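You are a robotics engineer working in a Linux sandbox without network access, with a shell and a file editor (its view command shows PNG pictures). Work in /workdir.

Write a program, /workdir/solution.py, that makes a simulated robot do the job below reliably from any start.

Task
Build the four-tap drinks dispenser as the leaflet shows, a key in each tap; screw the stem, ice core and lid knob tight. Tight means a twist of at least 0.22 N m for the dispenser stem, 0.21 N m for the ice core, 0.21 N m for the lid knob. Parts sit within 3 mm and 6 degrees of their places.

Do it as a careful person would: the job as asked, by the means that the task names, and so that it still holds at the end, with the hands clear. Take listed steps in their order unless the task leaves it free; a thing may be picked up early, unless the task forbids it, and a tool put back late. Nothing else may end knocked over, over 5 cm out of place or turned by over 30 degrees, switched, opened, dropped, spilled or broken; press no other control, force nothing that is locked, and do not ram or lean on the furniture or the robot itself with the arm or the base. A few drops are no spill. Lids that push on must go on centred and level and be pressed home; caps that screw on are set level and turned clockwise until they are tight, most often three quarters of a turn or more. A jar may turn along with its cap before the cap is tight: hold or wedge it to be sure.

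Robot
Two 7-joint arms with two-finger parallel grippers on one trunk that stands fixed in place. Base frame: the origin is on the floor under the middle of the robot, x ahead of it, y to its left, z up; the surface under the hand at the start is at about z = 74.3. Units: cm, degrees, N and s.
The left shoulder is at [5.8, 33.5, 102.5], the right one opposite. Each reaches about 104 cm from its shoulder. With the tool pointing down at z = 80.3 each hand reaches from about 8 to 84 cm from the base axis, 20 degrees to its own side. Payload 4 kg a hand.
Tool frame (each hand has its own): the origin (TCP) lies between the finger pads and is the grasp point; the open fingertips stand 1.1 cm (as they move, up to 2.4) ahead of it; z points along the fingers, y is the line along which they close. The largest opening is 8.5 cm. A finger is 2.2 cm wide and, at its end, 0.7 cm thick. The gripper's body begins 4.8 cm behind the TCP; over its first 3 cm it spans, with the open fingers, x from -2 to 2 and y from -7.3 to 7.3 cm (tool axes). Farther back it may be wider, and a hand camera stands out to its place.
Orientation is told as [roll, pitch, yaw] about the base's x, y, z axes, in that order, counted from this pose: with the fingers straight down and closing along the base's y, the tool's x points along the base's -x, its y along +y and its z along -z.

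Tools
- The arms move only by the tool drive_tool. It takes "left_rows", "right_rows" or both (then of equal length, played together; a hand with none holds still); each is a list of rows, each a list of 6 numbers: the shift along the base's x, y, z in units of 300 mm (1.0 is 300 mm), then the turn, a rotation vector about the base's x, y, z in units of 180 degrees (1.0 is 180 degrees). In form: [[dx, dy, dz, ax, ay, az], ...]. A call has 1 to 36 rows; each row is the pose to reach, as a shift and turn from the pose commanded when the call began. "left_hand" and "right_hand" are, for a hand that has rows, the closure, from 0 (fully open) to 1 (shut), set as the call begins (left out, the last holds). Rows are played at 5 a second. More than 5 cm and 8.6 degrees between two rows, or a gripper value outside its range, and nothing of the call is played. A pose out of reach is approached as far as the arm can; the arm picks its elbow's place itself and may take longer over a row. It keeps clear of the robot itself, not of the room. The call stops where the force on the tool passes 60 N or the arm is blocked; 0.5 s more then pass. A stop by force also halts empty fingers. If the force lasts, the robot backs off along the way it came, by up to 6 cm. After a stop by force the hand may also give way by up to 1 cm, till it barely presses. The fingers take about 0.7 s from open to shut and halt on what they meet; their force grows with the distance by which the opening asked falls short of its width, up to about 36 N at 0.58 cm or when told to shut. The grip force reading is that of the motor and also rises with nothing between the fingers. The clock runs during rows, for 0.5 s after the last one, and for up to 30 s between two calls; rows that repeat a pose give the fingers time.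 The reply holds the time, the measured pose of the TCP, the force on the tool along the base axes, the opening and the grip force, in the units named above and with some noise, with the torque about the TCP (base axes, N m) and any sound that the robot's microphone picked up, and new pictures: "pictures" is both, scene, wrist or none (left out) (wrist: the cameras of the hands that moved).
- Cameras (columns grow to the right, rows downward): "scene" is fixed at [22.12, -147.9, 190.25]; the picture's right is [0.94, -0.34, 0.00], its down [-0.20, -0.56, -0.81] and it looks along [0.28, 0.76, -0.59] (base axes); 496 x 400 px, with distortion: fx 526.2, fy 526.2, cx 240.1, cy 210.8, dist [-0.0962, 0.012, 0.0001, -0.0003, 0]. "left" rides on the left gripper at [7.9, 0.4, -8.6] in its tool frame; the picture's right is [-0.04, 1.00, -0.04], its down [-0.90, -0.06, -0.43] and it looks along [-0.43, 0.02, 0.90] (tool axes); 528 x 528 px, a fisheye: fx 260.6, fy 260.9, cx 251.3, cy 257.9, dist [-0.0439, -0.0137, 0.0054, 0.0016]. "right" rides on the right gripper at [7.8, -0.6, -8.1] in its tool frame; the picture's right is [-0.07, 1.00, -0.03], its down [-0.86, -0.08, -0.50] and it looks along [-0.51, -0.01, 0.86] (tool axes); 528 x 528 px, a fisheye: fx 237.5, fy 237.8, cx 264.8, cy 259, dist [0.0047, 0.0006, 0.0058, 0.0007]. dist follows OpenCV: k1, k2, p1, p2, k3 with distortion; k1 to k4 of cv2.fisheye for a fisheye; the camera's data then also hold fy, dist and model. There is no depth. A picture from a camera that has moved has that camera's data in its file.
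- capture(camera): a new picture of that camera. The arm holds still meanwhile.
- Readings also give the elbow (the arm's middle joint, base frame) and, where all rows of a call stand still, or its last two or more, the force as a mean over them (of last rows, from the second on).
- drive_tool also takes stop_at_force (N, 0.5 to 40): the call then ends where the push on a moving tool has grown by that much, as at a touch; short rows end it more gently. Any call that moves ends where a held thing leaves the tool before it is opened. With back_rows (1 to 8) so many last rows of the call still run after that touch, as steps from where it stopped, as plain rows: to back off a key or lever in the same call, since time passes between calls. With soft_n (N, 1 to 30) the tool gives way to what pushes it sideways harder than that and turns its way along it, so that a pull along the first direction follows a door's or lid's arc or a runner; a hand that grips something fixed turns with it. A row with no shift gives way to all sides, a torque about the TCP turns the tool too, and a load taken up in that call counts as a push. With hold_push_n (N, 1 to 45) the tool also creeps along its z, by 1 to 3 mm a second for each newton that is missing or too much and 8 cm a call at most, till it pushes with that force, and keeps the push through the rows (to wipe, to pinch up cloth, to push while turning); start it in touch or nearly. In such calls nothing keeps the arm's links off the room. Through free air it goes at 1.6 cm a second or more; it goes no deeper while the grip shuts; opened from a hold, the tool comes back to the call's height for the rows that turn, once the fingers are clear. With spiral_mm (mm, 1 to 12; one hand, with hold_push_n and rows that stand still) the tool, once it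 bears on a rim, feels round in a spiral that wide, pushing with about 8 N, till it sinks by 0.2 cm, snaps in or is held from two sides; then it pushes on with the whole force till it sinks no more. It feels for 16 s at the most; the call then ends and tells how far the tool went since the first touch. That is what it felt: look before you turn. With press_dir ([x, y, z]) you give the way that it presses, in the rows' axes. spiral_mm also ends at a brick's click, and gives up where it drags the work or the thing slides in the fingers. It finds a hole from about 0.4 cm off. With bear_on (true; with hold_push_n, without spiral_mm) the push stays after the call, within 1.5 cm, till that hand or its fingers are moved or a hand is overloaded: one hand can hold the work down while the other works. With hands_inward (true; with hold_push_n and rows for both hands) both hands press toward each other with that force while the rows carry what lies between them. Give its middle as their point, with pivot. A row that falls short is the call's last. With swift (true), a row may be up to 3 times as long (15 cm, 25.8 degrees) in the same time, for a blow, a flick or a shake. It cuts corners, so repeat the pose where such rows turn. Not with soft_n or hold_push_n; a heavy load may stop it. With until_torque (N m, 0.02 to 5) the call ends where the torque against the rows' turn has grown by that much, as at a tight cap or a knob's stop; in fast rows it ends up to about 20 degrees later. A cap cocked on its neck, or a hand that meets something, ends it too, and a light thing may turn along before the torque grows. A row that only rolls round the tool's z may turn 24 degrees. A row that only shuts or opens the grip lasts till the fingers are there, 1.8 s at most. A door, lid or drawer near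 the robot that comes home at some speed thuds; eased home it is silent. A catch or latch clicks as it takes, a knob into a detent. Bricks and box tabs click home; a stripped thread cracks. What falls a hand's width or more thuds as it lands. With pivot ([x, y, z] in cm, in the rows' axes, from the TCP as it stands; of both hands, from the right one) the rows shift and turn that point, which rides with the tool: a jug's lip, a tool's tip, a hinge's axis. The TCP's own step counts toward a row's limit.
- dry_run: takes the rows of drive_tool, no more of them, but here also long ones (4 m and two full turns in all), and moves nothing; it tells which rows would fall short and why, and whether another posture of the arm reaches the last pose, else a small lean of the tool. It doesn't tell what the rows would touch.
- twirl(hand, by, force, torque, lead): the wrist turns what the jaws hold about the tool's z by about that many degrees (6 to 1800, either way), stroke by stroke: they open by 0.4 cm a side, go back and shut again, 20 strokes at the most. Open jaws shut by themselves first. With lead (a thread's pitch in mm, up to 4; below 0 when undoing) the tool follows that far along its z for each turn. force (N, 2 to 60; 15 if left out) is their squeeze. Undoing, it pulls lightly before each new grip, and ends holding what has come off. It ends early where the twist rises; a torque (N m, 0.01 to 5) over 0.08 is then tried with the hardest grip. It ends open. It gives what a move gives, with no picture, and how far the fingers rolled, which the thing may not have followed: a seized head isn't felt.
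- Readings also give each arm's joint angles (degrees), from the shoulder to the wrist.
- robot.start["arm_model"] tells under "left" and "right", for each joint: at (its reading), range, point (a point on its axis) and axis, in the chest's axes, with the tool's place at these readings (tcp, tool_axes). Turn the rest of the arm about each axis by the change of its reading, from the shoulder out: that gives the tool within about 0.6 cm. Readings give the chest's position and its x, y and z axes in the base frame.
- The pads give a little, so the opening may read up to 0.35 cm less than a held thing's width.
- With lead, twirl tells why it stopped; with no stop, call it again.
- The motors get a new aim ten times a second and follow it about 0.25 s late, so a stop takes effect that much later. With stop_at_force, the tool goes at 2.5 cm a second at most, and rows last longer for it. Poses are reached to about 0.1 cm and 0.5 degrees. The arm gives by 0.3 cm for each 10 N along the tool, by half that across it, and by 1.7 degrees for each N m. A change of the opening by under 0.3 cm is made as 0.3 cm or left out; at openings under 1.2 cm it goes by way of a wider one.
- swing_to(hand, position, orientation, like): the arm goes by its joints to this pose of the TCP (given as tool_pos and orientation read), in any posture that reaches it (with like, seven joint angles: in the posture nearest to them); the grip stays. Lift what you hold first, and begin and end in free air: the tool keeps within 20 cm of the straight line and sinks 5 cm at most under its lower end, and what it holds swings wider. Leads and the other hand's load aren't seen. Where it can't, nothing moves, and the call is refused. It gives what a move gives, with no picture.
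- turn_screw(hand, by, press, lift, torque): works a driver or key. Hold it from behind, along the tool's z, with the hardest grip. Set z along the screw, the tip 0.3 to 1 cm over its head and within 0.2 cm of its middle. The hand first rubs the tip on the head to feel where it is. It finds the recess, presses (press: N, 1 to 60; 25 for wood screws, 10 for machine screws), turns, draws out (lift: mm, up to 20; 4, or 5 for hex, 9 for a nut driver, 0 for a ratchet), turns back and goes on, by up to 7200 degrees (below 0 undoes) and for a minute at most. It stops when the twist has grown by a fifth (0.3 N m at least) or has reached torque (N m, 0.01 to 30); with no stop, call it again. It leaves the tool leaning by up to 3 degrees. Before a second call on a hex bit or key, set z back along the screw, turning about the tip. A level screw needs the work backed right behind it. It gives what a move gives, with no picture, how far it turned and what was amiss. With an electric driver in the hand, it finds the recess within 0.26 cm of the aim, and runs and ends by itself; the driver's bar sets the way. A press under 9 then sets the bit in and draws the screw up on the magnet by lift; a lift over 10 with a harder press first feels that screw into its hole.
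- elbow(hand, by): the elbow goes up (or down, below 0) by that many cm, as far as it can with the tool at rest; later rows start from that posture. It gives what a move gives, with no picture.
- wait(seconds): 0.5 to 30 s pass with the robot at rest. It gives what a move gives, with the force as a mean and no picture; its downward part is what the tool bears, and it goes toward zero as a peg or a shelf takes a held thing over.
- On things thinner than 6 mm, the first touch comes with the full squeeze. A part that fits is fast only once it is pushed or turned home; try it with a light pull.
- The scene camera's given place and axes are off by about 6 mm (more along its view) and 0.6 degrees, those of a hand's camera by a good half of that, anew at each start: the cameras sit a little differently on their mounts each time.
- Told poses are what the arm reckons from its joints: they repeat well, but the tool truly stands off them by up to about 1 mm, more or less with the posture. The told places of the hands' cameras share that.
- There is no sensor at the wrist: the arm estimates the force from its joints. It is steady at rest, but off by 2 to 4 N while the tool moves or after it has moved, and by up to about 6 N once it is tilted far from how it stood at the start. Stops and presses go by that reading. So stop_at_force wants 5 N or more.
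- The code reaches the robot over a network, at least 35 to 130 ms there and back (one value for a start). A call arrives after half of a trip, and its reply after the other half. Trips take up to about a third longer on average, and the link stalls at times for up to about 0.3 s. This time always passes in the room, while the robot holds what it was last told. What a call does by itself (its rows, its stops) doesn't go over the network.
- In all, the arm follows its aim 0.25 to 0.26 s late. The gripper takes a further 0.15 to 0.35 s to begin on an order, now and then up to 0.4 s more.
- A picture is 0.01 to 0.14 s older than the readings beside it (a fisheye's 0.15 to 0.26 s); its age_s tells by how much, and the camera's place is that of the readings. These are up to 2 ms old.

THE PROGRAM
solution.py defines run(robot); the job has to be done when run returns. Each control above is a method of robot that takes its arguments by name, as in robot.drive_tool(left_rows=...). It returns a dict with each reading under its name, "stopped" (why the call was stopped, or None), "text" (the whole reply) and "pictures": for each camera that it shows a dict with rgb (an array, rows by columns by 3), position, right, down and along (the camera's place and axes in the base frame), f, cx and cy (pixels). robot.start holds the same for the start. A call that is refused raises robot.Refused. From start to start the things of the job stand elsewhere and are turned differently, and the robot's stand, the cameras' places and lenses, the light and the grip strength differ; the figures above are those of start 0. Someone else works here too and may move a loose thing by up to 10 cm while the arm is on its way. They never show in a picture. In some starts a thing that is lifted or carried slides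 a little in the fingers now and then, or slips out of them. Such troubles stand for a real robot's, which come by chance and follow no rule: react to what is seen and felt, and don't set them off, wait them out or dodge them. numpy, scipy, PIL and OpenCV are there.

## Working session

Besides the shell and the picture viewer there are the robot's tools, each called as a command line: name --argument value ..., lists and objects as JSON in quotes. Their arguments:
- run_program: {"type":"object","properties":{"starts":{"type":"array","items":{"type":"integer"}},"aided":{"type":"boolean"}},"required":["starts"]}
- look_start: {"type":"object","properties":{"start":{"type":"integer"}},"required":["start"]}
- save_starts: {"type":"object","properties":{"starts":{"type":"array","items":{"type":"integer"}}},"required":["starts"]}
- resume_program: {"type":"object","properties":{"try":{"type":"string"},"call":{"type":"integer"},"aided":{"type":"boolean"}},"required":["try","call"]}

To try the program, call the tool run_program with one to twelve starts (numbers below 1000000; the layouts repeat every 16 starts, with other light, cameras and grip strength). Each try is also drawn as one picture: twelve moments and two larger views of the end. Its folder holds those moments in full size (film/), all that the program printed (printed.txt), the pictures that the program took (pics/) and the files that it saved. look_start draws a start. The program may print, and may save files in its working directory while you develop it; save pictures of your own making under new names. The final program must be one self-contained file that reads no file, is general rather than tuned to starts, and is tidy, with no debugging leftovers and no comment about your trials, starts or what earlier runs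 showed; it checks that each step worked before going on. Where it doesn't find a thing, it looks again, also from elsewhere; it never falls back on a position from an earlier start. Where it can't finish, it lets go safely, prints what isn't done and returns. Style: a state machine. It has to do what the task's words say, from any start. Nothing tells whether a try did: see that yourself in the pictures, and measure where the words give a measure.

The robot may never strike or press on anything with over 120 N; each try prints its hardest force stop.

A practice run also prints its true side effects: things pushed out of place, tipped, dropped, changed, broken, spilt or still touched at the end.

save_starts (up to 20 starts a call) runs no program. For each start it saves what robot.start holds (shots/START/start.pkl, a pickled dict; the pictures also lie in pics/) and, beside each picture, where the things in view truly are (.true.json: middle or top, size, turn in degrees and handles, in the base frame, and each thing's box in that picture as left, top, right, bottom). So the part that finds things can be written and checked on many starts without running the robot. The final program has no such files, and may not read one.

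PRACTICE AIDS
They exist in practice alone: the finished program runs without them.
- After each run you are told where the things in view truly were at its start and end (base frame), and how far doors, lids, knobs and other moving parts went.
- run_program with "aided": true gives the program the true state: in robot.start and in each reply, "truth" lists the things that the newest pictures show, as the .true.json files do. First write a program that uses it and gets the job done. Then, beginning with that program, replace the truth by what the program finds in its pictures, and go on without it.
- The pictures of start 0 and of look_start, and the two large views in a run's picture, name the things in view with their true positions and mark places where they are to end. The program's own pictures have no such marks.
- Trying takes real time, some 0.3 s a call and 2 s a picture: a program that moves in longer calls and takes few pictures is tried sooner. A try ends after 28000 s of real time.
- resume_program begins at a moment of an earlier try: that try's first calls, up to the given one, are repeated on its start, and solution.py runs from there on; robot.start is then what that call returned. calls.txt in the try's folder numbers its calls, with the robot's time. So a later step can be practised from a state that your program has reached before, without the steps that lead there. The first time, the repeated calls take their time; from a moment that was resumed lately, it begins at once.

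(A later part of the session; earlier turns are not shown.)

```bash
cd /workdir && cat dev/src/80_machine.py
```

```text
# ---------------------------------------------------------------- the state machine

# Hand poses (x, y, z, yaw, tilt) of the left and the right arm from which the table is surveyed.
SURVEY = [((50, 30, 104, 170, 28), (50, -22, 104, 190, 28)),
          ((76, 30, 103, 180, 28), (74, -26, 104, 180, 28)),
          ((74, 2, 103, 165, 30), (74, -56, 104, 170, 28)),
          ((54, 0, 102, 160, 20), (52, -54, 102, 170, 20)),
          ((60, 12, 98, 60, 0), (60, -40, 98, 70, 0)),
          ((62, 24, 96, 170, 0), (62, -28, 96, 190, 0)),
          ((60, 16, 98, 280, 0), (60, -22, 98, 310, 0))]
ELBOW_UP = {"left": [-10, 2, -10, 112, -6, 38, 12], "right": [-5, 4, -20, 111, 8, 38, -12]}
SEARCH = [(55, -62), (78, -58), (82, -34), (56, -38), (56, -14), (82, -10), (56, 10), (82, 14), (80, 38), (56, 34)]
# Where to try again with a part that has caught: so far along the pads, and so far along the closing line.
PROBES = [(0, 0), (-0.1, 0), (-0.05, 0.17), (-0.05, -0.17), (-0.25, 0), (0.15, 0), (0, 0), (0.3, 0)]
MOST_STROKES = 20
MOST_TRIES = 28
MOST_SEARCHES = 3
# How many degrees a key may seem askew before it is pushed square, round by round.
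ASKEW_LIMITS = (3.0, 4.5, 6.0, 6.0)


def hand_pose(x, y, z, yaw, tilt):
    return frame([x, y, z], tool_axes(yaw, tilt))


def elsewhere(attempt, distance):
    """A level shift that is nil at first and then points another way with each attempt."""
    return distance * min(attempt, 1) * heading(43 + 137 * attempt)


class State(Enum):
    SURVEY = auto()
    PLAN = auto()
    FIND = auto()
    APPROACH = auto()
    GRASP = auto()
    DRAW = auto()
    LIFT = auto()
    AIM = auto()
    LOWER = auto()
    SCREW = auto()
    RELEASE = auto()
    CHECK = auto()
    INSPECT = auto()
    SQUARE = auto()
    RECOVER = auto()
    FINISH = auto()
    DONE = auto()


class Builder:
    """The state machine. Each state is a method that returns the next state."""

    def __init__(self, robot):
        self.body = Body(robot)
        self.arm = self.body.arms[1]
        self.scene = self.planner = self.move = None
        self.held = None          # the pose of the part in the hand, in the tool's frame
        self.origin = None        # where that part was taken from
        self.misses = 0           # how often it failed to go in since then
        self.shaken = False       # whether a part has been tightened since all keys were seen in their taps
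        self.nudged = 0           # how often keys were pushed square since that tightening
        self.tries = Counter()    # moves and setbacks, for each step of the leaflet
        self.searches = Counter()  # searches of the whole table that were in vain, for each kind

    def run(self):
        state = State.SURVEY
        while state is not State.DONE:
            try:
                state = getattr(self, state.name.lower())()
            except (Setback, ValueError, IndexError) as setback:
                print(f"{self.step.kind}, {state.name.lower()}: {setback}")
                self.tries[self.progress] += 1
                if isinstance(setback, Slipped) and self.held is not None:
                    self.note_fall()
                if state is State.FINISH:
                    state = State.DONE
                else:
                    state = State.RECOVER if self.tries[self.progress] < MOST_TRIES + 4 else State.FINISH

    # ------------------------------------------------------------ helpers

    @property
    def progress(self):
        return len(self.scene.built) if self.scene else 0

    @property
    def undone(self):
        """The leaflet's steps that are still to do."""
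        built = Counter(PARTS[thing.kind] for thing in (self.scene.built if self.scene else ()))
        return list((Counter(LEAFLET) - built).elements())

    @property
    def step(self):
        return (self.undone + LEAFLET[-1:])[0]

    @property
    def part(self):
        return PARTS[self.move.thing.kind]

    def carried(self):
        """The held part, brought up to date with the hand."""
        self.move.thing.pose = self.arm.pose @ self.held
        return self.move.thing

    def note_fall(self):
        """The held part has fallen: expect it in its place if it was over that, else on the table."""
        thing, self.held = self.carried(), None
        fallen = thing.resting(np.r_[thing.middle[:2], self.scene.table.z]).pose
        thing.pose = self.move.goal if apart(thing.pose, self.move.goal) < 2 else fallen

    def balls(self, arm):
        """The hand's balls, with those of what it holds."""
        if self.held is None or arm is not self.arm:
            return np.vstack([hand_balls(round(gap, 1)) for gap in (arm.gap, FULL_GAP * (1 - arm.closure))])
        skin = self.move.thing.moved(self.held).point(self.move.thing.shape.skin)
        return np.vstack([hand_balls(round(arm.gap, 1)), np.c_[skin, np.full(len(skin), 0.2)]])

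    def obstacles(self, roaming=0.0):
        table = [0, 0, 200, self.scene.table.z]
        return np.vstack([self.scene.pillars([] if self.held is None else [self.move.thing], roaming), table])

    def route(self, goal, arm=None):
        arm = arm or self.arm
        return arm.route(goal, self.balls(arm), self.obstacles(ROAMING))

    def raised(self, pose, least, roaming=0.0):
        """The pose, raised by at least so much and till the hand is clear of everything."""
        return shifted(pose, UP * max(least, lift_needed(pose[None], self.balls(self.arm), self.obstacles(roaming), 1.0)[0]))

    def way_out(self, pose):
        """Poses that lead from this one, at the part, to where nothing built hangs over the hand or what it holds."""
        roof = [thing.pillars() for thing in self.scene.roof(self.move.thing)]
        way, step = [pose], -BACK_OFF * pose[:3, 2]
        while roof and clearance(way[-1][None], self.balls(self.arm), np.vstack(roof))[0] < 1.1:
            way.append(shifted(way[-1], step))
            step = 1.5 * heading(bearing(way[-1][:3, 3] - self.scene.built[0].at))
        return way

    def down_to(self, pose):
        """Rows' poses that go across till they are over a nearby pose, and then straight down on it."""
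        over = shifted(pose, max((self.arm.aim - pose)[2, 3], 0.6) * UP)
        return self.arm.route(over, self.balls(self.arm), self.obstacles(), 0.5) + straight(over, pose) + [pose]

    def park(self, arm):
        goal = hand_pose(38, 65 * arm.outward, 108, 180 + 40 * arm.outward, 5)
        if apart(arm.pose, goal) > 2:
            arm.go(self.route(goal, arm))
        if arm.twisted:
            arm.swing(goal, ELBOW_UP[arm.side])

    def take_arm(self, arm):
        """Work with this arm, with the other one out of its way."""
        for other in self.body.arms:
            if other is not arm or arm.twisted:
                self.park(other)
        self.arm = arm

    def take_nearest_arm(self, point):
        self.take_arm(min(self.body.arms, key=lambda arm: np.linalg.norm(point - arm.shoulder)))

    def open_hand(self, by):
        self.arm.ask_gap(self.move.width + by)
        self.arm.stay(4)

    def shut_hand(self, **options):
        self.arm.ask_gap(0)
        self.arm.stay(6, **options)
        if abs(self.arm.gap - self.move.width) > 0.35:
            raise Setback("the fingers did not close on it")

    def look_from(self, pose, roaming=0.0):
        """A picture from as near to a pose as the arm's reach and the things around allow."""
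        for reach in np.linspace(EASY_REACH + 1, FULL_REACH, 3):
            pose = self.raised(self.arm.within_reach(pose, reach), 0, roaming)
        return self.arm.look(self.route(pose))

    def look_around(self, point):
        """Three pictures of what lies round a point."""
        self.take_nearest_arm(point)
        arm, views, out = self.arm, [], bearing(point - self.arm.shoulder)
        arm.ask_gap(0)
        for side in (-1, 0, 1):
            x, y, _ = point - (17 if side else 14) * heading(out + 85 * side)
            z = max(self.scene.table.z + 21, point[2] + 12)
            views.append(self.look_from(hand_pose(x, y, z, out + 180 + 25 * side, 26), ROAMING))
        return views

    def vantage(self, aligned, target):
        """A pose near the aligned one from which the camera looks steeply past the held part at the target's top."""
        arm, over = self.arm, self.raised(aligned, target.top[2] + 1.0 - self.move.goal[2, 3])
        marks = target.top + np.array([1.2 * heading(a) - z * UP for a in range(0, 360, 60) for z in (0, 1.5)])
        steepest = (target.top - arm.last_view.from_pose(over).eye) * [1, 1, 0]
        for shift in sorted(shifts_within(15, 1.5), key=lambda s: np.linalg.norm(s - steepest) + 0.6 * np.linalg.norm(s)):
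            pose = shifted(over, shift)
            view, part = arm.last_view.from_pose(pose), self.move.thing.moved(pose @ self.held)
            hidden = [solid.hides(part.local(marks), part.local(view.eye)) for solid in part.shape.solids]
            if view.sees(marks).all() and not np.any(hidden) and arm.posture(self.raised(pose, 0))[0] < FULL_REACH:
                return self.raised(pose, 0)
        return over

    def check_hold(self, view):
        """See whether the part has slid in the fingers, and if so, how it sits now."""
        if self.arm.gap < self.move.width - 0.35:
            raise Slipped("it is no longer in the fingers")
        pads = place(view.tool, (fingertip(self.move.width) - 0.7) * UP)
        self.held = np.linalg.inv(view.tool) @ refit_held(self.carried(), view, pads, self.part.play).pose

    def follow_stack(self, support, view, hiding):
        """See where a built part is now and move the others and the goal with it. Returns how far off it was."""
        seen = settle(support, [view], 0.6, hiding)
        if seen.match < LEAST_MATCH:
            nearby = np.linalg.norm((PLACES - support.at)[..., :2], axis=-1) < ROAMING + 2
            guesses = candidates(standing(support.kind, support.at[2], support.size), [view], nearby, 4)
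            seen = best([seen] + [settle(guess, [view], 1.0, hiding) for guess in guesses])
            if not seen.certain:
                raise Setback(f"the {support.kind} is not where it was")
        change, distance = seen.pose @ np.linalg.inv(support.pose), apart(seen.pose, support.pose)
        self.move.goal = change @ self.move.goal
        for thing in self.scene.built:
            thing.pose = change @ thing.pose
        return distance

    def target(self):
        """What the held part has to go on or into."""
        support = self.scene.named(self.part.support)
        if self.part.kind == "key":
            return Thing("tap", frame([*self.move.goal[:2, 3], support.at[2]]), support.size)
        return self.scene.named("stem") if self.part.kind == "seal" else support

    def nudges(self):
        """The strokes of the next round of pushing keys square."""
        rounds_left = self.nudged < len(ASKEW_LIMITS)
        return self.planner.nudges(self.scene.askew(ASKEW_LIMITS[self.nudged])) if rounds_left else []

    # ------------------------------------------------------------ states

    def survey(self):
        """Look over the whole table with both hands, calibrate their cameras and find the parts."""
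        arms, views, aside = self.body.arms, [], elsewhere(self.tries[0], 3.0)
        for arm, pose in zip(arms, SURVEY[0]):
            arm.swing(shifted(hand_pose(*pose), aside), ELBOW_UP[arm.side])
            arm.ask_gap(0)
        for poses in SURVEY:
            goals = {arm: shifted(hand_pose(*pose), aside) for arm, pose in zip(arms, poses)}
            self.body.play({arm: eased(partial(between, arm.aim, goal, spin=arm.spin_to(goal))) + [goal] * 2
                            for arm, goal in goals.items()}, pictures="wrist")
            views += [arm.view() for arm in arms]
        self.scene = Scene(views, {arm.side: arm.mount for arm in arms})
        self.planner = Planner(self.scene, arms)
        return State.PLAN

    def plan(self):
        """Choose the next move toward the leaflet's next step."""
        scene, step, self.move = self.scene, self.step, None
        self.tries[self.progress] += 1
        if self.tries[self.progress] >= MOST_TRIES or not (self.undone or self.shaken):
            return State.FINISH
        if self.shaken and step.kind != "key":
            return State.INSPECT
        if not scene.waiting(step.kind) or scene.missing - set(self.searches):
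            return State.FIND
        for thing in scene.waiting(step.kind):
            if scene.built and not step.twist and self.planner.seated(thing):
                scene.build(thing)
                return State.PLAN
        move = self.planner.advance(step.kind)
        if move is None:
            scene.lose(scene.waiting(step.kind)[0])
            raise Setback("no hand can get at it")
        self.take_arm(move.arm)
        self.move = move
        return State.APPROACH

    def find(self):
        """Look again for the missing parts: round where they were last, then all over the table."""
        scene, points = self.scene, [thing.middle for thing in self.scene.lost]
        table = [np.r_[xy, scene.table.z] + elsewhere(self.searches[self.step.kind], 8.0) for xy in SEARCH]
        points += sorted(table, key=lambda point: min((np.linalg.norm(point - last) for last in points), default=0))
        while scene.missing and points:
            views = self.look_around(points[0])
            points = [point for point in points if np.linalg.norm(point - points[0]) > 7]
            scene.review(views)
            scene.regain(views)
        scene.lost, self.planner.site = [], None
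        self.searches = Counter({kind: self.searches[kind] + 1 for kind in scene.missing})
        if scene.waiting(self.step.kind):
            return State.PLAN
        if self.searches[self.step.kind] >= MOST_SEARCHES:
            return State.FINISH
        return State.INSPECT if self.shaken else State.PLAN

    def approach(self):
        """Come over the part and see exactly where it is now, and that its neighbours have stayed."""
        arm, move, scene, thing = self.arm, self.move, self.scene, self.move.thing
        arm.ask_gap(max(move.width + OPENING, 6.5))
        for roaming in (ROAMING, 0):
            pose = self.raised(self.way_out(thing.pose @ move.grip)[-1], 4.0, roaming)
            if roaming or np.linalg.norm((arm.aim - pose)[:3, 3]) > 1.5:
                view = arm.look(self.route(arm.within_reach(pose, FULL_REACH)) if roaming else straight(arm.aim, pose))
                scene.review([view], [thing])
                if not roaming or best_views(thing, [view], 1):
                    scene.follow(thing, view)
                if scene.lost:
                    return State.PLAN
        if thing.kind == "foot" and move.to_seat and np.linalg.norm(thing.at - move.goal[:3, 3]) < 0.8:
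            scene.build(thing)
            return State.PLAN
        return State.GRASP

    def grasp(self):
        """Close the fingers on the part, and see how it sits in them."""
        arm, move, thing = self.arm, self.move, self.move.thing
        pose = thing.pose @ move.grip
        self.planner.failed.append(pose)
        arm.ask_gap(move.width + move.opening)
        way = [shifted(pose, 3.5 * thing.pose[:3, 2]), pose] if self.part.rim else self.way_out(pose)[::-1]
        over = shifted(way[0], (arm.aim - way[0])[2, 3] * UP)
        arm.go(straight(arm.aim, over) + [over] * 3)
        arm.follow(straight(arm.aim, *way), stop_at_force=12)
        if np.linalg.norm((arm.pose - pose)[:3, 3]) > 0.45:
            raise Setback("the fingers met something")
        self.shut_hand(pictures="wrist")
        self.planner.failed.pop()
        view, closing = arm.view(), pose[:3, 1]
        self.origin, self.misses = thing.pose, 0
        thing.pose = shifted(thing.pose, closing * (closing @ (arm.pose - pose)[:3, 3]))
        if not self.part.rim:
            spread = np.array([0.1, 0.1, 0, 0.3, 0.3, 3 if thing.kind == "tap ring" else 0])
            thing.pose = refine(thing, [view], spread, self.scene.near(thing), pivot=thing.at).pose
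        self.held = np.linalg.inv(arm.pose) @ thing.pose
        if self.part.rim:
            self.check_hold(view)
        if self.part.twist and move.to_seat and (np.abs(thing.at - move.goal[:3, 3]) < [2.3, 2.3, 1.0]).all():
            move.goal[:2, 3] = thing.at[:2]
            return State.SCREW
        return State.DRAW if move.drawn else State.LIFT

    def draw(self):
        """Slide the part along the table."""
        self.arm.go(straight(self.arm.aim, shifted(self.arm.aim, (self.move.goal - self.origin)[:3, 3])))
        return State.RELEASE

    def lift(self):
        """Take the part from under what hangs over it, lift it, and see that it has come along."""
        way = self.way_out(self.arm.aim)
        self.check_hold(self.arm.look(straight(*way, shifted(way[-1], 3.5 * UP))))
        return State.AIM

    def aim(self):
        """Carry the part to where the camera sees both it and its goal, and measure both."""
        move, scene = self.move, self.scene
        aligned = move.goal @ np.linalg.inv(self.held)
        if not (move.to_seat and scene.built):
            self.check_hold(self.arm.look(self.route(self.raised(aligned, 3.0))))
            return State.LOWER
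        view = self.arm.look(self.route(self.vantage(aligned, self.target())))
        self.check_hold(view)
        support = scene.named(self.part.support)
        hiding = [self.carried()] + scene.built[scene.built.index(support) + 1:]
        if self.follow_stack(support, view, hiding) > 1:
            return State.AIM
        if self.part.kind == "key":
            move.goal[:2, 3] = refine(self.target(), [view], np.array([0.03, 0.03, 0, 0, 0, 0]), hiding).at[:2]
        return State.LOWER

    def lower(self):
        """Line the part up over its goal and bring it down gently till it bears."""
        arm, move, part, size = self.arm, self.move, self.part, self.scene.size
        if not move.to_seat:
            part = Part(part.kind, 0.0, 1.0, "", part.width, part.tips, rub=NEVER)
        probe = turn(UP * bearing(arm.aim[:3, 0]))[:, :2] @ PROBES[self.misses % len(PROBES)]
        home = shifted(move.goal, probe) @ np.linalg.inv(self.held)

        def height():
            return (arm.pose - home)[2, 3]

        arm.go(self.down_to(shifted(home, ((part.entry - part.seat) * size + 1.0) * UP)))
        miss = (move.goal[:3, 3] + probe - self.carried().at) * [1, 1, 0]
        arm.sink(height() - (0.9 if part.stir else part.stop * size), miss)
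        if part.stir and height() < 1.4:
            arm.go(helix(shifted(arm.aim, (0.75 - height()) * UP), part.stir, 0.45))
            arm.sink(height() - part.stop, step=0.1)
        if height() > part.slack * size and self.misses >= part.rub:
            arm.stay(3, hold_push_n=8, spiral_mm=3, press_dir=[0, 0, -1])
        if height() > part.slack * size:
            raise Setback("it caught on the way down")
        return State.SCREW if part.twist else State.RELEASE

    def screw(self):
        """Turn the part clockwise, stroke by stroke, till it has twice running held more than the twist asked for."""
        arm, start, proofs = self.arm, self.arm.pose, 0
        axis, self.held = (self.move.goal[:2, 3] + self.carried().at[:2]) / 2, None
        angles = np.arange(0, np.clip(arm.roll + ROLL_LIMIT, 40, 150), ROW_TURN)
        arm.follow([turned(arm.aim, -angle * UP, np.r_[axis, 0]) for angle in angles], hold_push_n=5)
        for _ in range(MOST_STROKES):
            if yaw_between(start, arm.pose) > 70:
                axis = pivot_between(start, arm.pose)
            loaded = arm.read("ft_torque")[2]
            self.open_hand(1.4)
            proofs = proofs + 1 if loaded - arm.read("ft_torque")[2] > self.part.twist + 0.04 else 0
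            if proofs == 2:
                self.move.goal[:2, 3] = axis
                return State.CHECK
            centred = frame([*axis, arm.pose[2, 3]], tool_axes(yaw_and_tilt(arm.pose)[0]))
            back = rolled(centred, -15 if proofs else arm.roll - ROLL_LIMIT)
            arm.go([centred] + back)
            arm.go(back[-1:])
            self.shut_hand()
            start = arm.pose
            if not proofs:
                arm.follow(rolled(arm.aim, 270, 15), hold_push_n=5, until_torque=0.3)
            if yaw_between(start, arm.pose) < 8:
                arm.follow(rolled(arm.aim, 9, 2))
        raise Setback("it did not get tight")

    def release(self):
        self.carried()
        self.held = None
        self.open_hand(1.2)
        return State.CHECK

    def check(self):
        """Rise from the part and see that it stays where it belongs."""
        arm, move, scene, thing = self.arm, self.move, self.scene, self.move.thing
        thing.pose = move.goal
        view, others = arm.look(straight(arm.aim, self.raised(arm.aim, 4.0))), scene.near(thing)
        if thing.kind == "key" and move.to_seat:
            seen = key_in(move.goal, thing.size, view, others)
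        else:
            seen = settle(thing, [view], 0.6, others)
        if not seen or seen.match < LEAST_MATCH or (move.to_seat and apart(seen.pose, move.goal) > 0.35):
            raise Setback("it is not in its place")
        thing.pose = (level_or_cocked(seen, view) if thing.kind == "lid" and move.to_seat else seen).pose
        if move.to_seat and lean(thing.pose) < 2.5:
            scene.build(thing)
            if self.part.twist and PARTS["key"] not in self.undone:
                self.shaken, self.nudged = True, 0
        return State.PLAN

    def inspect(self):
        """Look along the blade of each key, as tightening a part can shake the keys round or out."""
        self.take_nearest_arm(self.scene.built[0].at)
        self.arm.ask_gap(0)
        views = []
        for seat in self.scene.key_seats:
            poses = [seat @ frame([3.2 * end, -4.5, 6.5], tool_axes(270 - 60 * end)) for end in (1, -1)]
            views.append(self.look_from(min(poses, key=lambda pose: abs(self.arm.posture(pose)[3]))))
        self.scene.review_keys(views)
        if self.nudges():
            return State.SQUARE
        self.shaken = self.step.kind == "key"
        return State.PLAN

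    def square(self):
        """Push the blades of askew keys crosswise with the sides of the fingertips."""
        nudges, self.nudged = self.nudges(), self.nudged + 1
        for arm, (*stroke, back) in nudges:
            self.take_arm(arm)
            arm.ask_gap(NUDGE_GAP)
            arm.go(self.route(stroke[0]))
            for pose in stroke[1:]:
                arm.follow(list(between(arm.aim, pose, np.linspace(0.1, 1, 10))), stop_at_force=6)
            arm.go(straight(arm.aim, back) + [back])
        return State.INSPECT

    def recover(self):
        """After a setback: aim a held part anew or take it back; else let go, rise and look for it."""
        arm, move = self.arm, self.move
        if move is None:
            return State.PLAN if self.scene else State.SURVEY
        way = self.way_out(arm.aim)
        if self.held is None:
            self.open_hand(move.opening)
            self.scene.lose(move.thing)
            clear = self.raised(way[-1], 0.5)
            arm.go(straight(*way, clear, arm.within_reach(self.raised(clear, 0.5, ROAMING), FULL_REACH)))
            return State.PLAN
        self.misses += 1
        if self.misses >= self.part.offers or self.tries[self.progress] >= MOST_TRIES:
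            move.goal, move.to_seat = self.origin, False
        arm.go(straight(*way, self.raised(way[-1], 1.0)))
        return State.AIM

    def finish(self):
        """Take the hands clear and tell what is left undone."""
        askew = self.scene.askew(ASKEW_LIMITS[-1]) if self.scene else []
        undone = [part.kind for part in self.undone] + ["squaring a key"] * len(askew)
        print("Not done: " + ", ".join(undone) if undone else "The dispenser is built.")
        if self.held is not None:
            self.arm.follow(straight(self.arm.aim, shifted(self.arm.aim, -30 * UP)), stop_at_force=6)
            self.release()
        for arm in self.body.arms if self.scene else ():
            self.park(arm)
        return State.DONE


def run(robot):
    Builder(robot).run()
```

```bash
cd /workdir && cat dev/src/60_arms.py && cat dev/src/30_shapes.py
```

```text
# ---------------------------------------------------------------- the arms

UPPER_ARM, FOREARM = 42.1, 31.4
EASY_REACH, FULL_REACH = 69.0, 72.0
EASY_BURDEN, FULL_BURDEN = 33.0, 36.2
ROLL_LIMIT = 150.0
ROW_SHIFT, ROW_TURN, ROW_ROLL, ROWS_A_CALL = 4.4, 7.8, 22.0, 36


def yaw_and_tilt(pose):
    """A tool pose's yaw, and the level rotation vector by which it is tilted before that."""
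    rotation = pose[:3, :3] @ FINGERS_DOWN
    yaw = math.degrees(math.atan2(rotation[1, 0] - rotation[0, 1], rotation[0, 0] + rotation[1, 1]))
    return yaw, turn_vector(turn(-UP * yaw) @ rotation)


def yaw_between(start, end):
    return abs(wrap(yaw_and_tilt(end)[0] - yaw_and_tilt(start)[0]))


def wrist_of(poses):
    return poses[..., :3, 3] - WRIST_BACK * poses[..., :3, 2]


def between(start, goal, shares, spin=None):
    """Poses on the way from start to goal: the wrist goes straight and a held part stays upright."""
    (yaw, tilt), (end_yaw, end_tilt) = yaw_and_tilt(start), yaw_and_tilt(goal)
    spin = wrap(end_yaw - yaw) if spin is None else spin
    shares = np.asarray(shares, float)[:, None]
    poses = np.tile(np.eye(4), (len(shares), 1, 1))
    poses[:, :3, :3] = turn(UP * (yaw + spin * shares)) @ turn(tilt + (end_tilt - tilt) * shares) @ FINGERS_DOWN
    poses[:, :3, 3] = wrist_of(start) + (wrist_of(goal) - wrist_of(start)) * shares + WRIST_BACK * poses[:, :3, 2]
    poses[:, 2, 3] = start[2, 3] + (goal[2, 3] - start[2, 3]) * shares[:, 0]
    return poses


def eased(way):
    """Rows' poses that gather speed and lose it again along a way, a function from shares to poses."""
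    shares = np.linspace(0, 1, 121)
    probe = way(shares)
    shift = np.linalg.norm(np.diff(probe[:, :3, 3], axis=0), axis=1)
    angle = np.linalg.norm(turn_vector(probe[1:, :3, :3] @ probe[:-1, :3, :3].transpose(0, 2, 1)), axis=1)
    lengths, speeds = np.r_[0, np.cumsum(np.maximum(shift / ROW_SHIFT, angle / ROW_TURN))], []
    while sum(speeds) < lengths[-1] - 0.004:
        count = len(speeds) + 1
        speeds = [min(1.0, 0.22 + 0.39 * min(k, count - 1 - k)) for k in range(count)]
    return list(way(np.interp(np.cumsum(speeds) * lengths[-1] / sum(speeds), lengths, shares))) if speeds else []


def straight(*poses):
    """Rows' poses from the first of the poses through all the others."""
    return [row for start, goal in zip(poses, poses[1:]) for row in eased(partial(between, start, goal))]


def rolled(pose, angle, step=ROW_ROLL):
    """Rows' poses that roll the tool round its z."""
    return [turned(pose, a * pose[:3, 2]) for a in np.linspace(0, angle, int(abs(angle) / step) + 2)[1:]]


def helix(pose, radius, depth):
    """Rows' poses that circle round a pose as they sink slowly, and end under it."""
    return [shifted(pose, radius * min(1, n / 4, 35 - n) * heading(60 * n) - depth * n / 35 * UP) for n in range(1, 36)]


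def arch(heights):
    """The lowest curve without a dip that lies over all the heights."""
    curve = np.array(heights)
    for i, j in combinations(range(len(heights)), 2):
        curve[i:j + 1] = np.maximum(curve[i:j + 1], np.linspace(heights[i], heights[j], j - i + 1))
    return curve


class Body:
    """The robot, with its latest readings."""

    def __init__(self, robot):
        self.robot, self.reply = robot, robot.start
        self.arms = [Arm(self, "left"), Arm(self, "right")]

    def call(self, control, **arguments):
        try:
            self.reply = getattr(self.robot, control)(**arguments)
        except self.robot.Refused as refusal:
            raise Setback(f"{control} was refused: {refusal}") from refusal
        return self.reply["stopped"]

    def play(self, paths, pictures="none", **options):
        """Take arms through lists of poses, together. Returns why they stopped early, if they did."""
        count = max(len(path) for path in paths.values())
        paths = {arm: path + [path[-1]] * (count - len(path)) for arm, path in paths.items()}
        for first in range(0, count, ROWS_A_CALL):
            last = min(first + ROWS_A_CALL, count)
            for arm, path in paths.items():
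                options[f"{arm.side}_hand"] = arm.closure
                options[f"{arm.side}_rows"] = [arm.row(pose) for pose in path[first:last]]
            stopped = self.call("drive_tool", pictures=pictures if last == count else "none", **options)
            for arm, path in paths.items():
                arm.track(arm.pose if stopped else path[last - 1])
            if stopped and "left the tool" in stopped:
                raise Slipped("it slipped out of the fingers")
            if stopped:
                return stopped
        return None


class Arm:
    """One arm with its gripper and camera."""

    def __init__(self, body, side):
        self.body, self.side = body, side
        self.outward = 1 if side == "left" else -1
        self.shoulder = np.add(body.reply["chest position"], body.reply["arm_model"][side]["point"][1])
        self.mount = np.zeros(6)
        self.closure = 0.0
        self.aim = self.pose
        self.last_view = None

    def read(self, name):
        return np.array(self.body.reply[f"{self.side}_{name}"], float)

    @property
    def pose(self):
        rotation = Rotation.from_euler("xyz", self.read("orientation"), degrees=True).as_matrix()
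        return frame(self.read("tool_pos"), rotation @ FINGERS_DOWN)

    @property
    def gap(self):
        return round(float(np.clip(self.read("finger_gap"), 0, FULL_GAP)), 2)

    @property
    def roll(self):
        """How far the last joint stands from its middle, anticlockwise as seen from above."""
        return -self.outward * self.read("joint angles")[6]

    @property
    def twisted(self):
        """Whether the shoulder has wound itself toward the end of its range, or the wrist is bent backward."""
        yaw, pitch, *_, bend, _ = self.read("joint angles")
        return abs(yaw) > (110 if pitch > 12 else 50) or bend < -20

    def row(self, pose):
        """A pose as a shift and a turn from the one that the arm was last told."""
        return np.r_[(pose - self.aim)[:3, 3] / 30, turn_vector(pose[:3, :3] @ self.aim[:3, :3].T) / 180].tolist()

    def track(self, told):
        """Keep the aim between the pose told and the one measured, which friction puts a little off."""
        strayed = np.linalg.norm((self.pose - told)[:3, 3]) > 0.15
        self.aim = between(told, self.pose, [1.0 if strayed else 0.5])[0]

    def ask_gap(self, gap):
        self.closure = float(np.clip(1 - gap / FULL_GAP, 0, 1))

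    def posture(self, poses):
        """With the elbow up: the wrist's distance, the forearm's direction, and the wrist's bend and roll."""
        span = wrist_of(poses) - self.shoulder
        reach = np.linalg.norm(span, axis=-1)
        cosine = (FOREARM ** 2 + reach ** 2 - UPPER_ARM ** 2) / (2 * FOREARM * reach)
        slope = np.arcsin(span[..., 2] / reach) - np.arccos(np.clip(cosine, -1, 1))
        forearm = unit(span * [1, 1, 0]) * np.cos(slope)[..., None] + UP * np.sin(slope)[..., None]
        bend = np.degrees(np.arccos(np.clip((forearm * poses[..., :3, 2]).sum(-1), -1, 1)))
        roll = np.degrees(np.arctan2(poses[..., 1, 0], poses[..., 0, 0]) - np.arctan2(span[..., 1], span[..., 0]))
        return reach, forearm, bend, wrap(roll + 12 * self.outward)

    def burden(self, poses, weight):
        """The torque in N m that the shoulder bears with a weight in the hand."""
        wrist = wrist_of(poses)
        joints = (wrist - FOREARM * self.posture(poses)[1], wrist, poses[..., :3, 3])
        levers = [np.linalg.norm((joint - self.shoulder)[..., :2], axis=-1) / 100 for joint in joints]
        return 19.4 * levers[0] + 19.5 * levers[1] + (10.8 + weight) * levers[2]

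    def spin_to(self, goal):
        """The change of yaw to the goal that stays within the wrist's range."""
        joints = self.read("joint angles")
        roll = self.roll - self.outward * joints[4] * math.cos(math.radians(joints[5]))
        rough = self.posture(goal)[3] - roll
        return rough + wrap(yaw_and_tilt(goal)[0] - yaw_and_tilt(self.pose)[0] - rough)

    def within_reach(self, poses, reach):
        """The poses, drawn level toward the shoulder where the wrist would be farther off than this."""
        span, poses = wrist_of(poses) - self.shoulder, poses.copy()
        beyond = np.hypot(span[..., :1], span[..., 1:2]) - np.sqrt(reach ** 2 - span[..., 2:] ** 2)
        poses[..., :2, 3] -= unit(span[..., :2]) * np.maximum(beyond, 0)
        return poses

    def route(self, goal, balls, pillars, margin=2.0):
        """Rows' poses that rise, cross over everything on the way and come straight down on the goal."""
        start, shares = self.aim, np.linspace(0, 1, 41)
        level = partial(between, start, goal, spin=self.spin_to(goal))
        heights = level(shares)[:, 2, 3]

        def across(at):
            poses = level(at)
            poses[:, 2, 3] = np.interp(at, shares, heights)
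            return self.within_reach(poses, FULL_REACH + 0.5)

        for _ in range(2):
            heights = arch(heights + np.maximum(lift_needed(across(shares), balls, pillars, margin), 0))
        first, last = across([0, 1])
        return straight(start, first) + eased(across) + straight(last, goal) + [goal]

    def swing(self, pose, joints):
        """Go to a pose by the joints, in the posture nearest to the given one."""
        orientation = Rotation.from_matrix(pose[:3, :3] @ FINGERS_DOWN).as_euler("xyz", degrees=True)
        self.body.call("swing_to", hand=self.side, position=pose[:3, 3].tolist(), orientation=orientation.tolist(),
                       like=joints)
        self.aim = self.pose

    def follow(self, path, **options):
        return self.body.play({self: path}, **options)

    def stay(self, rows, **options):
        return self.follow([self.aim] * rows, **options)

    def sink(self, depth, aside=0.0, step=0.2):
        """Go down gently, till something is touched."""
        self.follow([shifted(self.aim, aside - z * UP) for z in np.arange(step / 2, depth, step)], stop_at_force=6)

    def view(self):
        """The picture that came with the latest call."""
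        self.last_view = View(self.body.reply["pictures"][self.side], self.side, self.pose, self.gap, self.mount)
        return self.last_view

    def go(self, path, **options):
        """Follow a path through free air."""
        if stopped := self.follow(path, **options):
            raise Setback(f"the {self.side} arm was stopped: {stopped}")

    def look(self, path):
        """Follow a path through free air and take a picture at its end."""
        self.go(path + path[-1:], pictures="wrist")
        return self.view()


# ---------------------------------------------------------------- shapes

class Lathe:
    """A turned solid: a closed profile of (radius, height), and its sharp circles."""

    def __init__(self, profile, circles=(), at=np.eye(4), outline=True):
        self.profile = np.array(profile + profile[:1], float)
        self.circles, self.at, self.back = circles, at, np.linalg.inv(at)
        self.outline = outline

    def edges(self, eye):
        """Points on the circles and the outline as seen from the eye, with their tangents."""
        eye = place(self.back, eye)
        points, tangents = [], []
        for r, z in self.circles:
            a = np.linspace(0, 2 * np.pi, int(16 + 12 * r), endpoint=False)
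            points.append(np.c_[r * np.cos(a), r * np.sin(a), np.full_like(a, z)])
            tangents.append(np.c_[-np.sin(a), np.cos(a), 0 * a])
        for start, end in zip(self.profile, self.profile[1:]):
            dr, dz = unit(end - start)
            if dz < 0.3 or not self.outline:
                continue
            n = math.ceil(np.linalg.norm(end - start) / 0.2)
            r, z = (start + (end - start) * ((np.arange(n) + 0.5) / n)[:, None]).T
            cosine = (dz * r - dr * (z - eye[2])) / (dz * math.hypot(*eye[:2]) + 1e-9)
            r, z, cosine = (v[np.abs(cosine) < 0.8] for v in (r, z, cosine))
            for sign in (-1, 1):
                a = math.atan2(eye[1], eye[0]) + sign * np.arccos(cosine)
                points.append(np.c_[r * np.cos(a), r * np.sin(a), z])
                tangents.append(np.c_[dr * np.cos(a), dr * np.sin(a), np.full_like(a, dz)])
        return place(self.at, np.vstack(points)), np.vstack(tangents) @ self.at[:3, :3].T

    def hides(self, points, eye):
        """Which points have this solid between them and the eye."""
        p = place(self.back, points)[:, None]
        d = unit(place(self.back, eye) - p)
        start, step = self.profile[:-1], np.diff(self.profile, axis=0)
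        a, b = step[:, 1], -step[:, 0]
        level, slope = a * start[:, 0] + b * (start[:, 1] - p[..., 2]), -b * d[..., 2]
        qa = a * a * (d[..., :2] ** 2).sum(-1) - slope ** 2 + 1e-12
        qb = a * a * (p[..., :2] * d[..., :2]).sum(-1) - level * slope
        qc = a * a * (p[..., :2] ** 2).sum(-1) - level ** 2
        hidden = np.zeros(len(points), bool)
        for sign in (-1, 1):
            t = (sign * np.sqrt(np.maximum(qb * qb - qa * qc, 0)) - qb) / qa
            q = p + t[..., None] * d
            rz = np.stack([np.hypot(q[..., 0], q[..., 1]), q[..., 2]], -1) - start
            along = np.clip((rz * step).sum(-1) / ((step ** 2).sum(-1) + 1e-12), 0, 1)
            hidden |= ((np.linalg.norm(rz - along[..., None] * step, axis=-1) < 1e-3) & (t > 0.03)).any(1)
        return hidden

    def skin(self):
        """Points spread over the surface."""
        points = []
        for start, end in zip(self.profile, self.profile[1:]):
            for r, z in np.linspace(start, end, math.ceil(np.linalg.norm(end - start) / 1.8), endpoint=False):
                a = np.linspace(0, 2 * np.pi, 4 * math.ceil(0.3 + r), endpoint=False)
                points.append(np.c_[r * np.cos(a), r * np.sin(a), np.full_like(a, z)])
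        return place(self.at, np.vstack(points))

    def discs(self):
        """Rows of middle, axis and radius for discs that together span the solid."""
        return [np.r_[place(self.at, z * UP), self.at[:3, 2], r] for start, end in zip(self.profile, self.profile[1:])
                for r, z in np.linspace(start, end, 1 + int(abs(end[1] - start[1])), endpoint=False)]


class Box:
    """A box about the z axis, given by its half length, half width, bottom, top and the radius of its edges."""

    def __init__(self, x, y, bottom, top, rounding=0.0):
        self.middle = UP * (bottom + top) / 2
        self.half, self.rounding = np.array([x, y, (top - bottom) / 2]), rounding

    def edges(self, eye):
        points, tangents = [np.zeros((0, 3))], [np.zeros((0, 3))]
        eye, core, axes = eye - self.middle, self.half - self.rounding, np.eye(3)
        for i, sj, sk in product(range(3), (-1, 1), (-1, 1)):
            j, k = (i + 1) % 3, (i + 2) % 3
            if (sj * eye[j] > self.half[j]) != (sk * eye[k] > self.half[k]):
                along = np.linspace(0.2 - self.half[i], self.half[i] - 0.2, int(9 * math.sqrt(self.half[i])))
                outward = sj * axes[j] + sk * axes[k]
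                normal = unit(np.cross(axes[i], eye - outward * core))
                middle = self.middle + outward * core + self.rounding * normal * np.sign(normal @ outward)
                points.append(middle + np.outer(along, axes[i]))
                tangents.append(np.tile(axes[i], (len(along), 1)))
        return np.vstack(points), np.vstack(tangents)

    def hides(self, points, eye):
        d = unit(eye - points) + 1e-9
        ends = np.stack([(self.middle + s * (self.half - self.rounding - 0.02) - points) / d for s in (-1, 1)])
        return ends.max(0).min(1) > np.maximum(ends.min(0).max(1), 0)

    def skin(self):
        return self.middle + np.array(list(product(*[np.linspace(-h, h, 2 + int(h)) for h in self.half])))

    def discs(self):
        x, y, z = self.half
        return [np.r_[self.middle + [along, 0, height], UP, 1.1 * y]
                for along in np.linspace(0.6 * y - x, x - 0.6 * y, 2 + int(x)) for height in (-z, z)]


class Blade(Box):
    """A box with a rounded top along which the light lies in streaks."""

    def edges(self, eye):
        points, tangents = super().edges(eye)
        streaks = self.middle + self.half * list(product(np.linspace(-0.8, 0.8, 12), np.linspace(-0.7, 0.7, 4), [1]))
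        return np.vstack([points, streaks]), np.vstack([tangents, np.tile([1, 0, 0], (len(streaks), 1))])


class Shape:
    """A part's form at its nominal size: origin under its middle, z along its axis.

    It looks the same in so many folds about its axis (0: it is round), and after
    a fall it may rest at about these leans, tipped about its x axis, the likeliest first.
    """

    def __init__(self, tint, *solids, folds=0, leans=(12, 24, 36, 48)):
        self.tint, self.solids, self.folds, self.leans = tint, solids, folds, leans
        self.discs = np.vstack([solid.discs() for solid in solids])
        self.skin = np.vstack([solid.skin() for solid in solids])
        self.radius = float(np.hypot(self.skin[:, 0], self.skin[:, 1]).max())
        self.height = float(self.skin[:, 2].max())
        self.turns = min(15.0, math.degrees(0.5 / self.radius))

    def edges(self, eye):
        points, tangents = (np.vstack(v) for v in zip(*[solid.edges(eye) for solid in self.solids]))
        shown = ~self.hides(points, eye)
        return points[shown], tangents[shown]

    def hides(self, points, eye):
        return np.any([solid.hides(points, eye) for solid in self.solids], axis=0) & (self.tint != GLASS)


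# Colours as the logarithms of red over green, of green over blue, and of green.
BRASS, STEEL, BLACK = (0.14, 0.65, 4.9), (0.0, 0.15, 4.8), (0.03, 0.1, 4.15)
RUBBER, GLASS, WOOD = (0.85, 0.2, 4.4), (-0.12, 0.18, 4.8), (0.17, 0.4, 4.95)

LYING = (90, 55, 74, 106)
TAP_RADIUS, TAP_FLOOR = 6.85, 1.9
TAPS = [frame(TAP_RADIUS * heading(a), turn(UP * a)) for a in (0, 90, 180, 270)]
KEY_SHANK = Lathe([(0, 0), (0.46, 0), (0.46, 1.8), (0.72, 1.8), (0.72, 2.0), (0, 2.0)], [(0.46, 0), (0.72, 2.0)])

SHAPES = {
    "foot": Shape(BRASS, Lathe(
        [(0, 0), (6.5, 0), (6.5, 0.8), (6.0, 1.4), (1.13, 1.55), (1.13, 3.9), (0.95, 4.05), (0.4, 4.05), (0.4, 5.4),
         (0, 5.4)], [(6.5, 0), (6.5, 0.8), (1.13, 1.55), (0.95, 4.05), (0.4, 5.4)])),
    "drip pan": Shape(STEEL, Lathe(
        [(1.22, 0), (8.1, 0), (8.4, 1.5), (8.1, 1.5), (7.8, 0.3), (1.22, 0.3)], [(8.4, 1.5), (8.1, 1.5), (1.22, 0.3)])),
    "drip grid": Shape(BLACK, Lathe(
        [(1.25, 0), (7.6, 0), (7.6, 1.15), (1.8, 1.15), (1.8, 2.3), (1.25, 2.3)],
        [(7.6, 1.15), (1.8, 2.3), (1.25, 2.3)])),
    "stem": Shape(BRASS, Lathe(
        [(0, 0), (1.58, 0), (1.58, 0.6), (1.25, 1.5), (1.5, 3.0), (1.5, 5.2), (1.25, 6.1), (1.68, 6.8), (1.68, 7.35),
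         (0.45, 7.35), (0.45, 11.6), (0, 11.6)], [(1.58, 0), (1.68, 7.35), (0.42, 11.6)]), leans=LYING),
    "tap ring": Shape(
        STEEL, Lathe([(0.54, 1.8), (2.43, 1.8), (2.43, 3.6), (0.54, 3.6)], [(2.43, 3.6), (0.54, 3.6)]),
        *[Lathe([(0, 0), (0.35, 0), (0.35, 1.3), (0.92, 1.5), (0.92, 3.6), (0.57, 3.6), (0.57, 1.9), (0, 1.9)],
                [(0.92, 3.6), (0.57, 3.6)], tap, outline=False) for tap in TAPS],
        *[Lathe([(0, 0.9), (0.35, 0.9), (0.35, 4.4), (0, 4.4)], (), tap @ frame(2.7 * UP, turn([0, -90, 0])))
          for tap in TAPS], folds=4, leans=(12, 26)),
    "tap": Shape(STEEL, Lathe([(0.57, 1.9), (0.92, 1.9), (0.92, 3.6), (0.57, 3.6)], [(0.92, 3.6), (0.57, 3.6)],
                              outline=False)),
    "key": Shape(BLACK, Box(1.2, 0.33, 2.15, 3.55, 0.22), KEY_SHANK, folds=2, leans=(104, 81)),
    "key from above": Shape(BLACK, Blade(1.2, 0.33, 2.15, 3.58, 0.24), KEY_SHANK, folds=2),
    "seal": Shape(RUBBER, Lathe(
        [(0.54, 0), (2.28, 0), (2.28, 0.5), (0.54, 0.5)], [(2.28, 0), (2.28, 0.5), (0.54, 0.5)])),
    "globe": Shape(GLASS, Lathe(
        [(0.54, 0), (4.8, 0), (4.8, 8.1), (4.45, 8.1), (4.45, 0.5), (0.54, 0.5)],
        [(4.8, 7.55), (4.8, 7.15), (4.45, 0.5), (0.54, 0.5)]), leans=(12, 24, 78, 90, 102)),
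    "ice core": Shape(STEEL, Lathe(
        [(0, 0), (1.47, 0), (1.47, 9.25), (0.36, 9.25), (0.36, 11.9), (0, 11.9)],
        [(1.5, 0), (1.42, 9.25), (0.3, 11.9)]), leans=LYING),
    "strainer": Shape(BRASS, Lathe(
        [(1.63, 0), (4.1, 0), (4.1, 0.2), (2.03, 0.2), (2.03, 1.5), (1.63, 1.5)],
        [(4.1, 0.2), (2.03, 0.2), (2.03, 1.5), (1.63, 1.5)])),
    "lid": Shape(BRASS, Lathe(
        [(0.45, 0), (4.3, 0), (4.3, 0.6), (5.05, 0.6), (5.05, 0.9), (3.6, 1.8), (1.32, 2.5), (1.32, 3.7), (0.45, 3.7)],
        [(5.05, 0.9), (1.32, 2.5), (1.32, 3.7), (0.45, 3.7)])),
    "knob": Shape(BLACK, Lathe(
        [(0, 0), (1.08, 0), (1.08, 1.4), (1.5, 1.7), (1.5, 2.6), (1.1, 2.95), (0, 3.0)],
        [(1.08, 0), (1.5, 1.7), (1.5, 2.6)]), leans=(90, 76, 180)),
    "key block": Shape(WOOD, Box(8.5, 1.9, 0, 1.7), folds=2),
    "seal rest": Shape(WOOD, Lathe([(0, 0), (4.0, 0), (4.0, 1.1), (0, 1.1)])),
}
KEY_SLOTS = [(x, 0, 0.4) for x in (-6.4, -2.13, 2.13, 6.4)]
```

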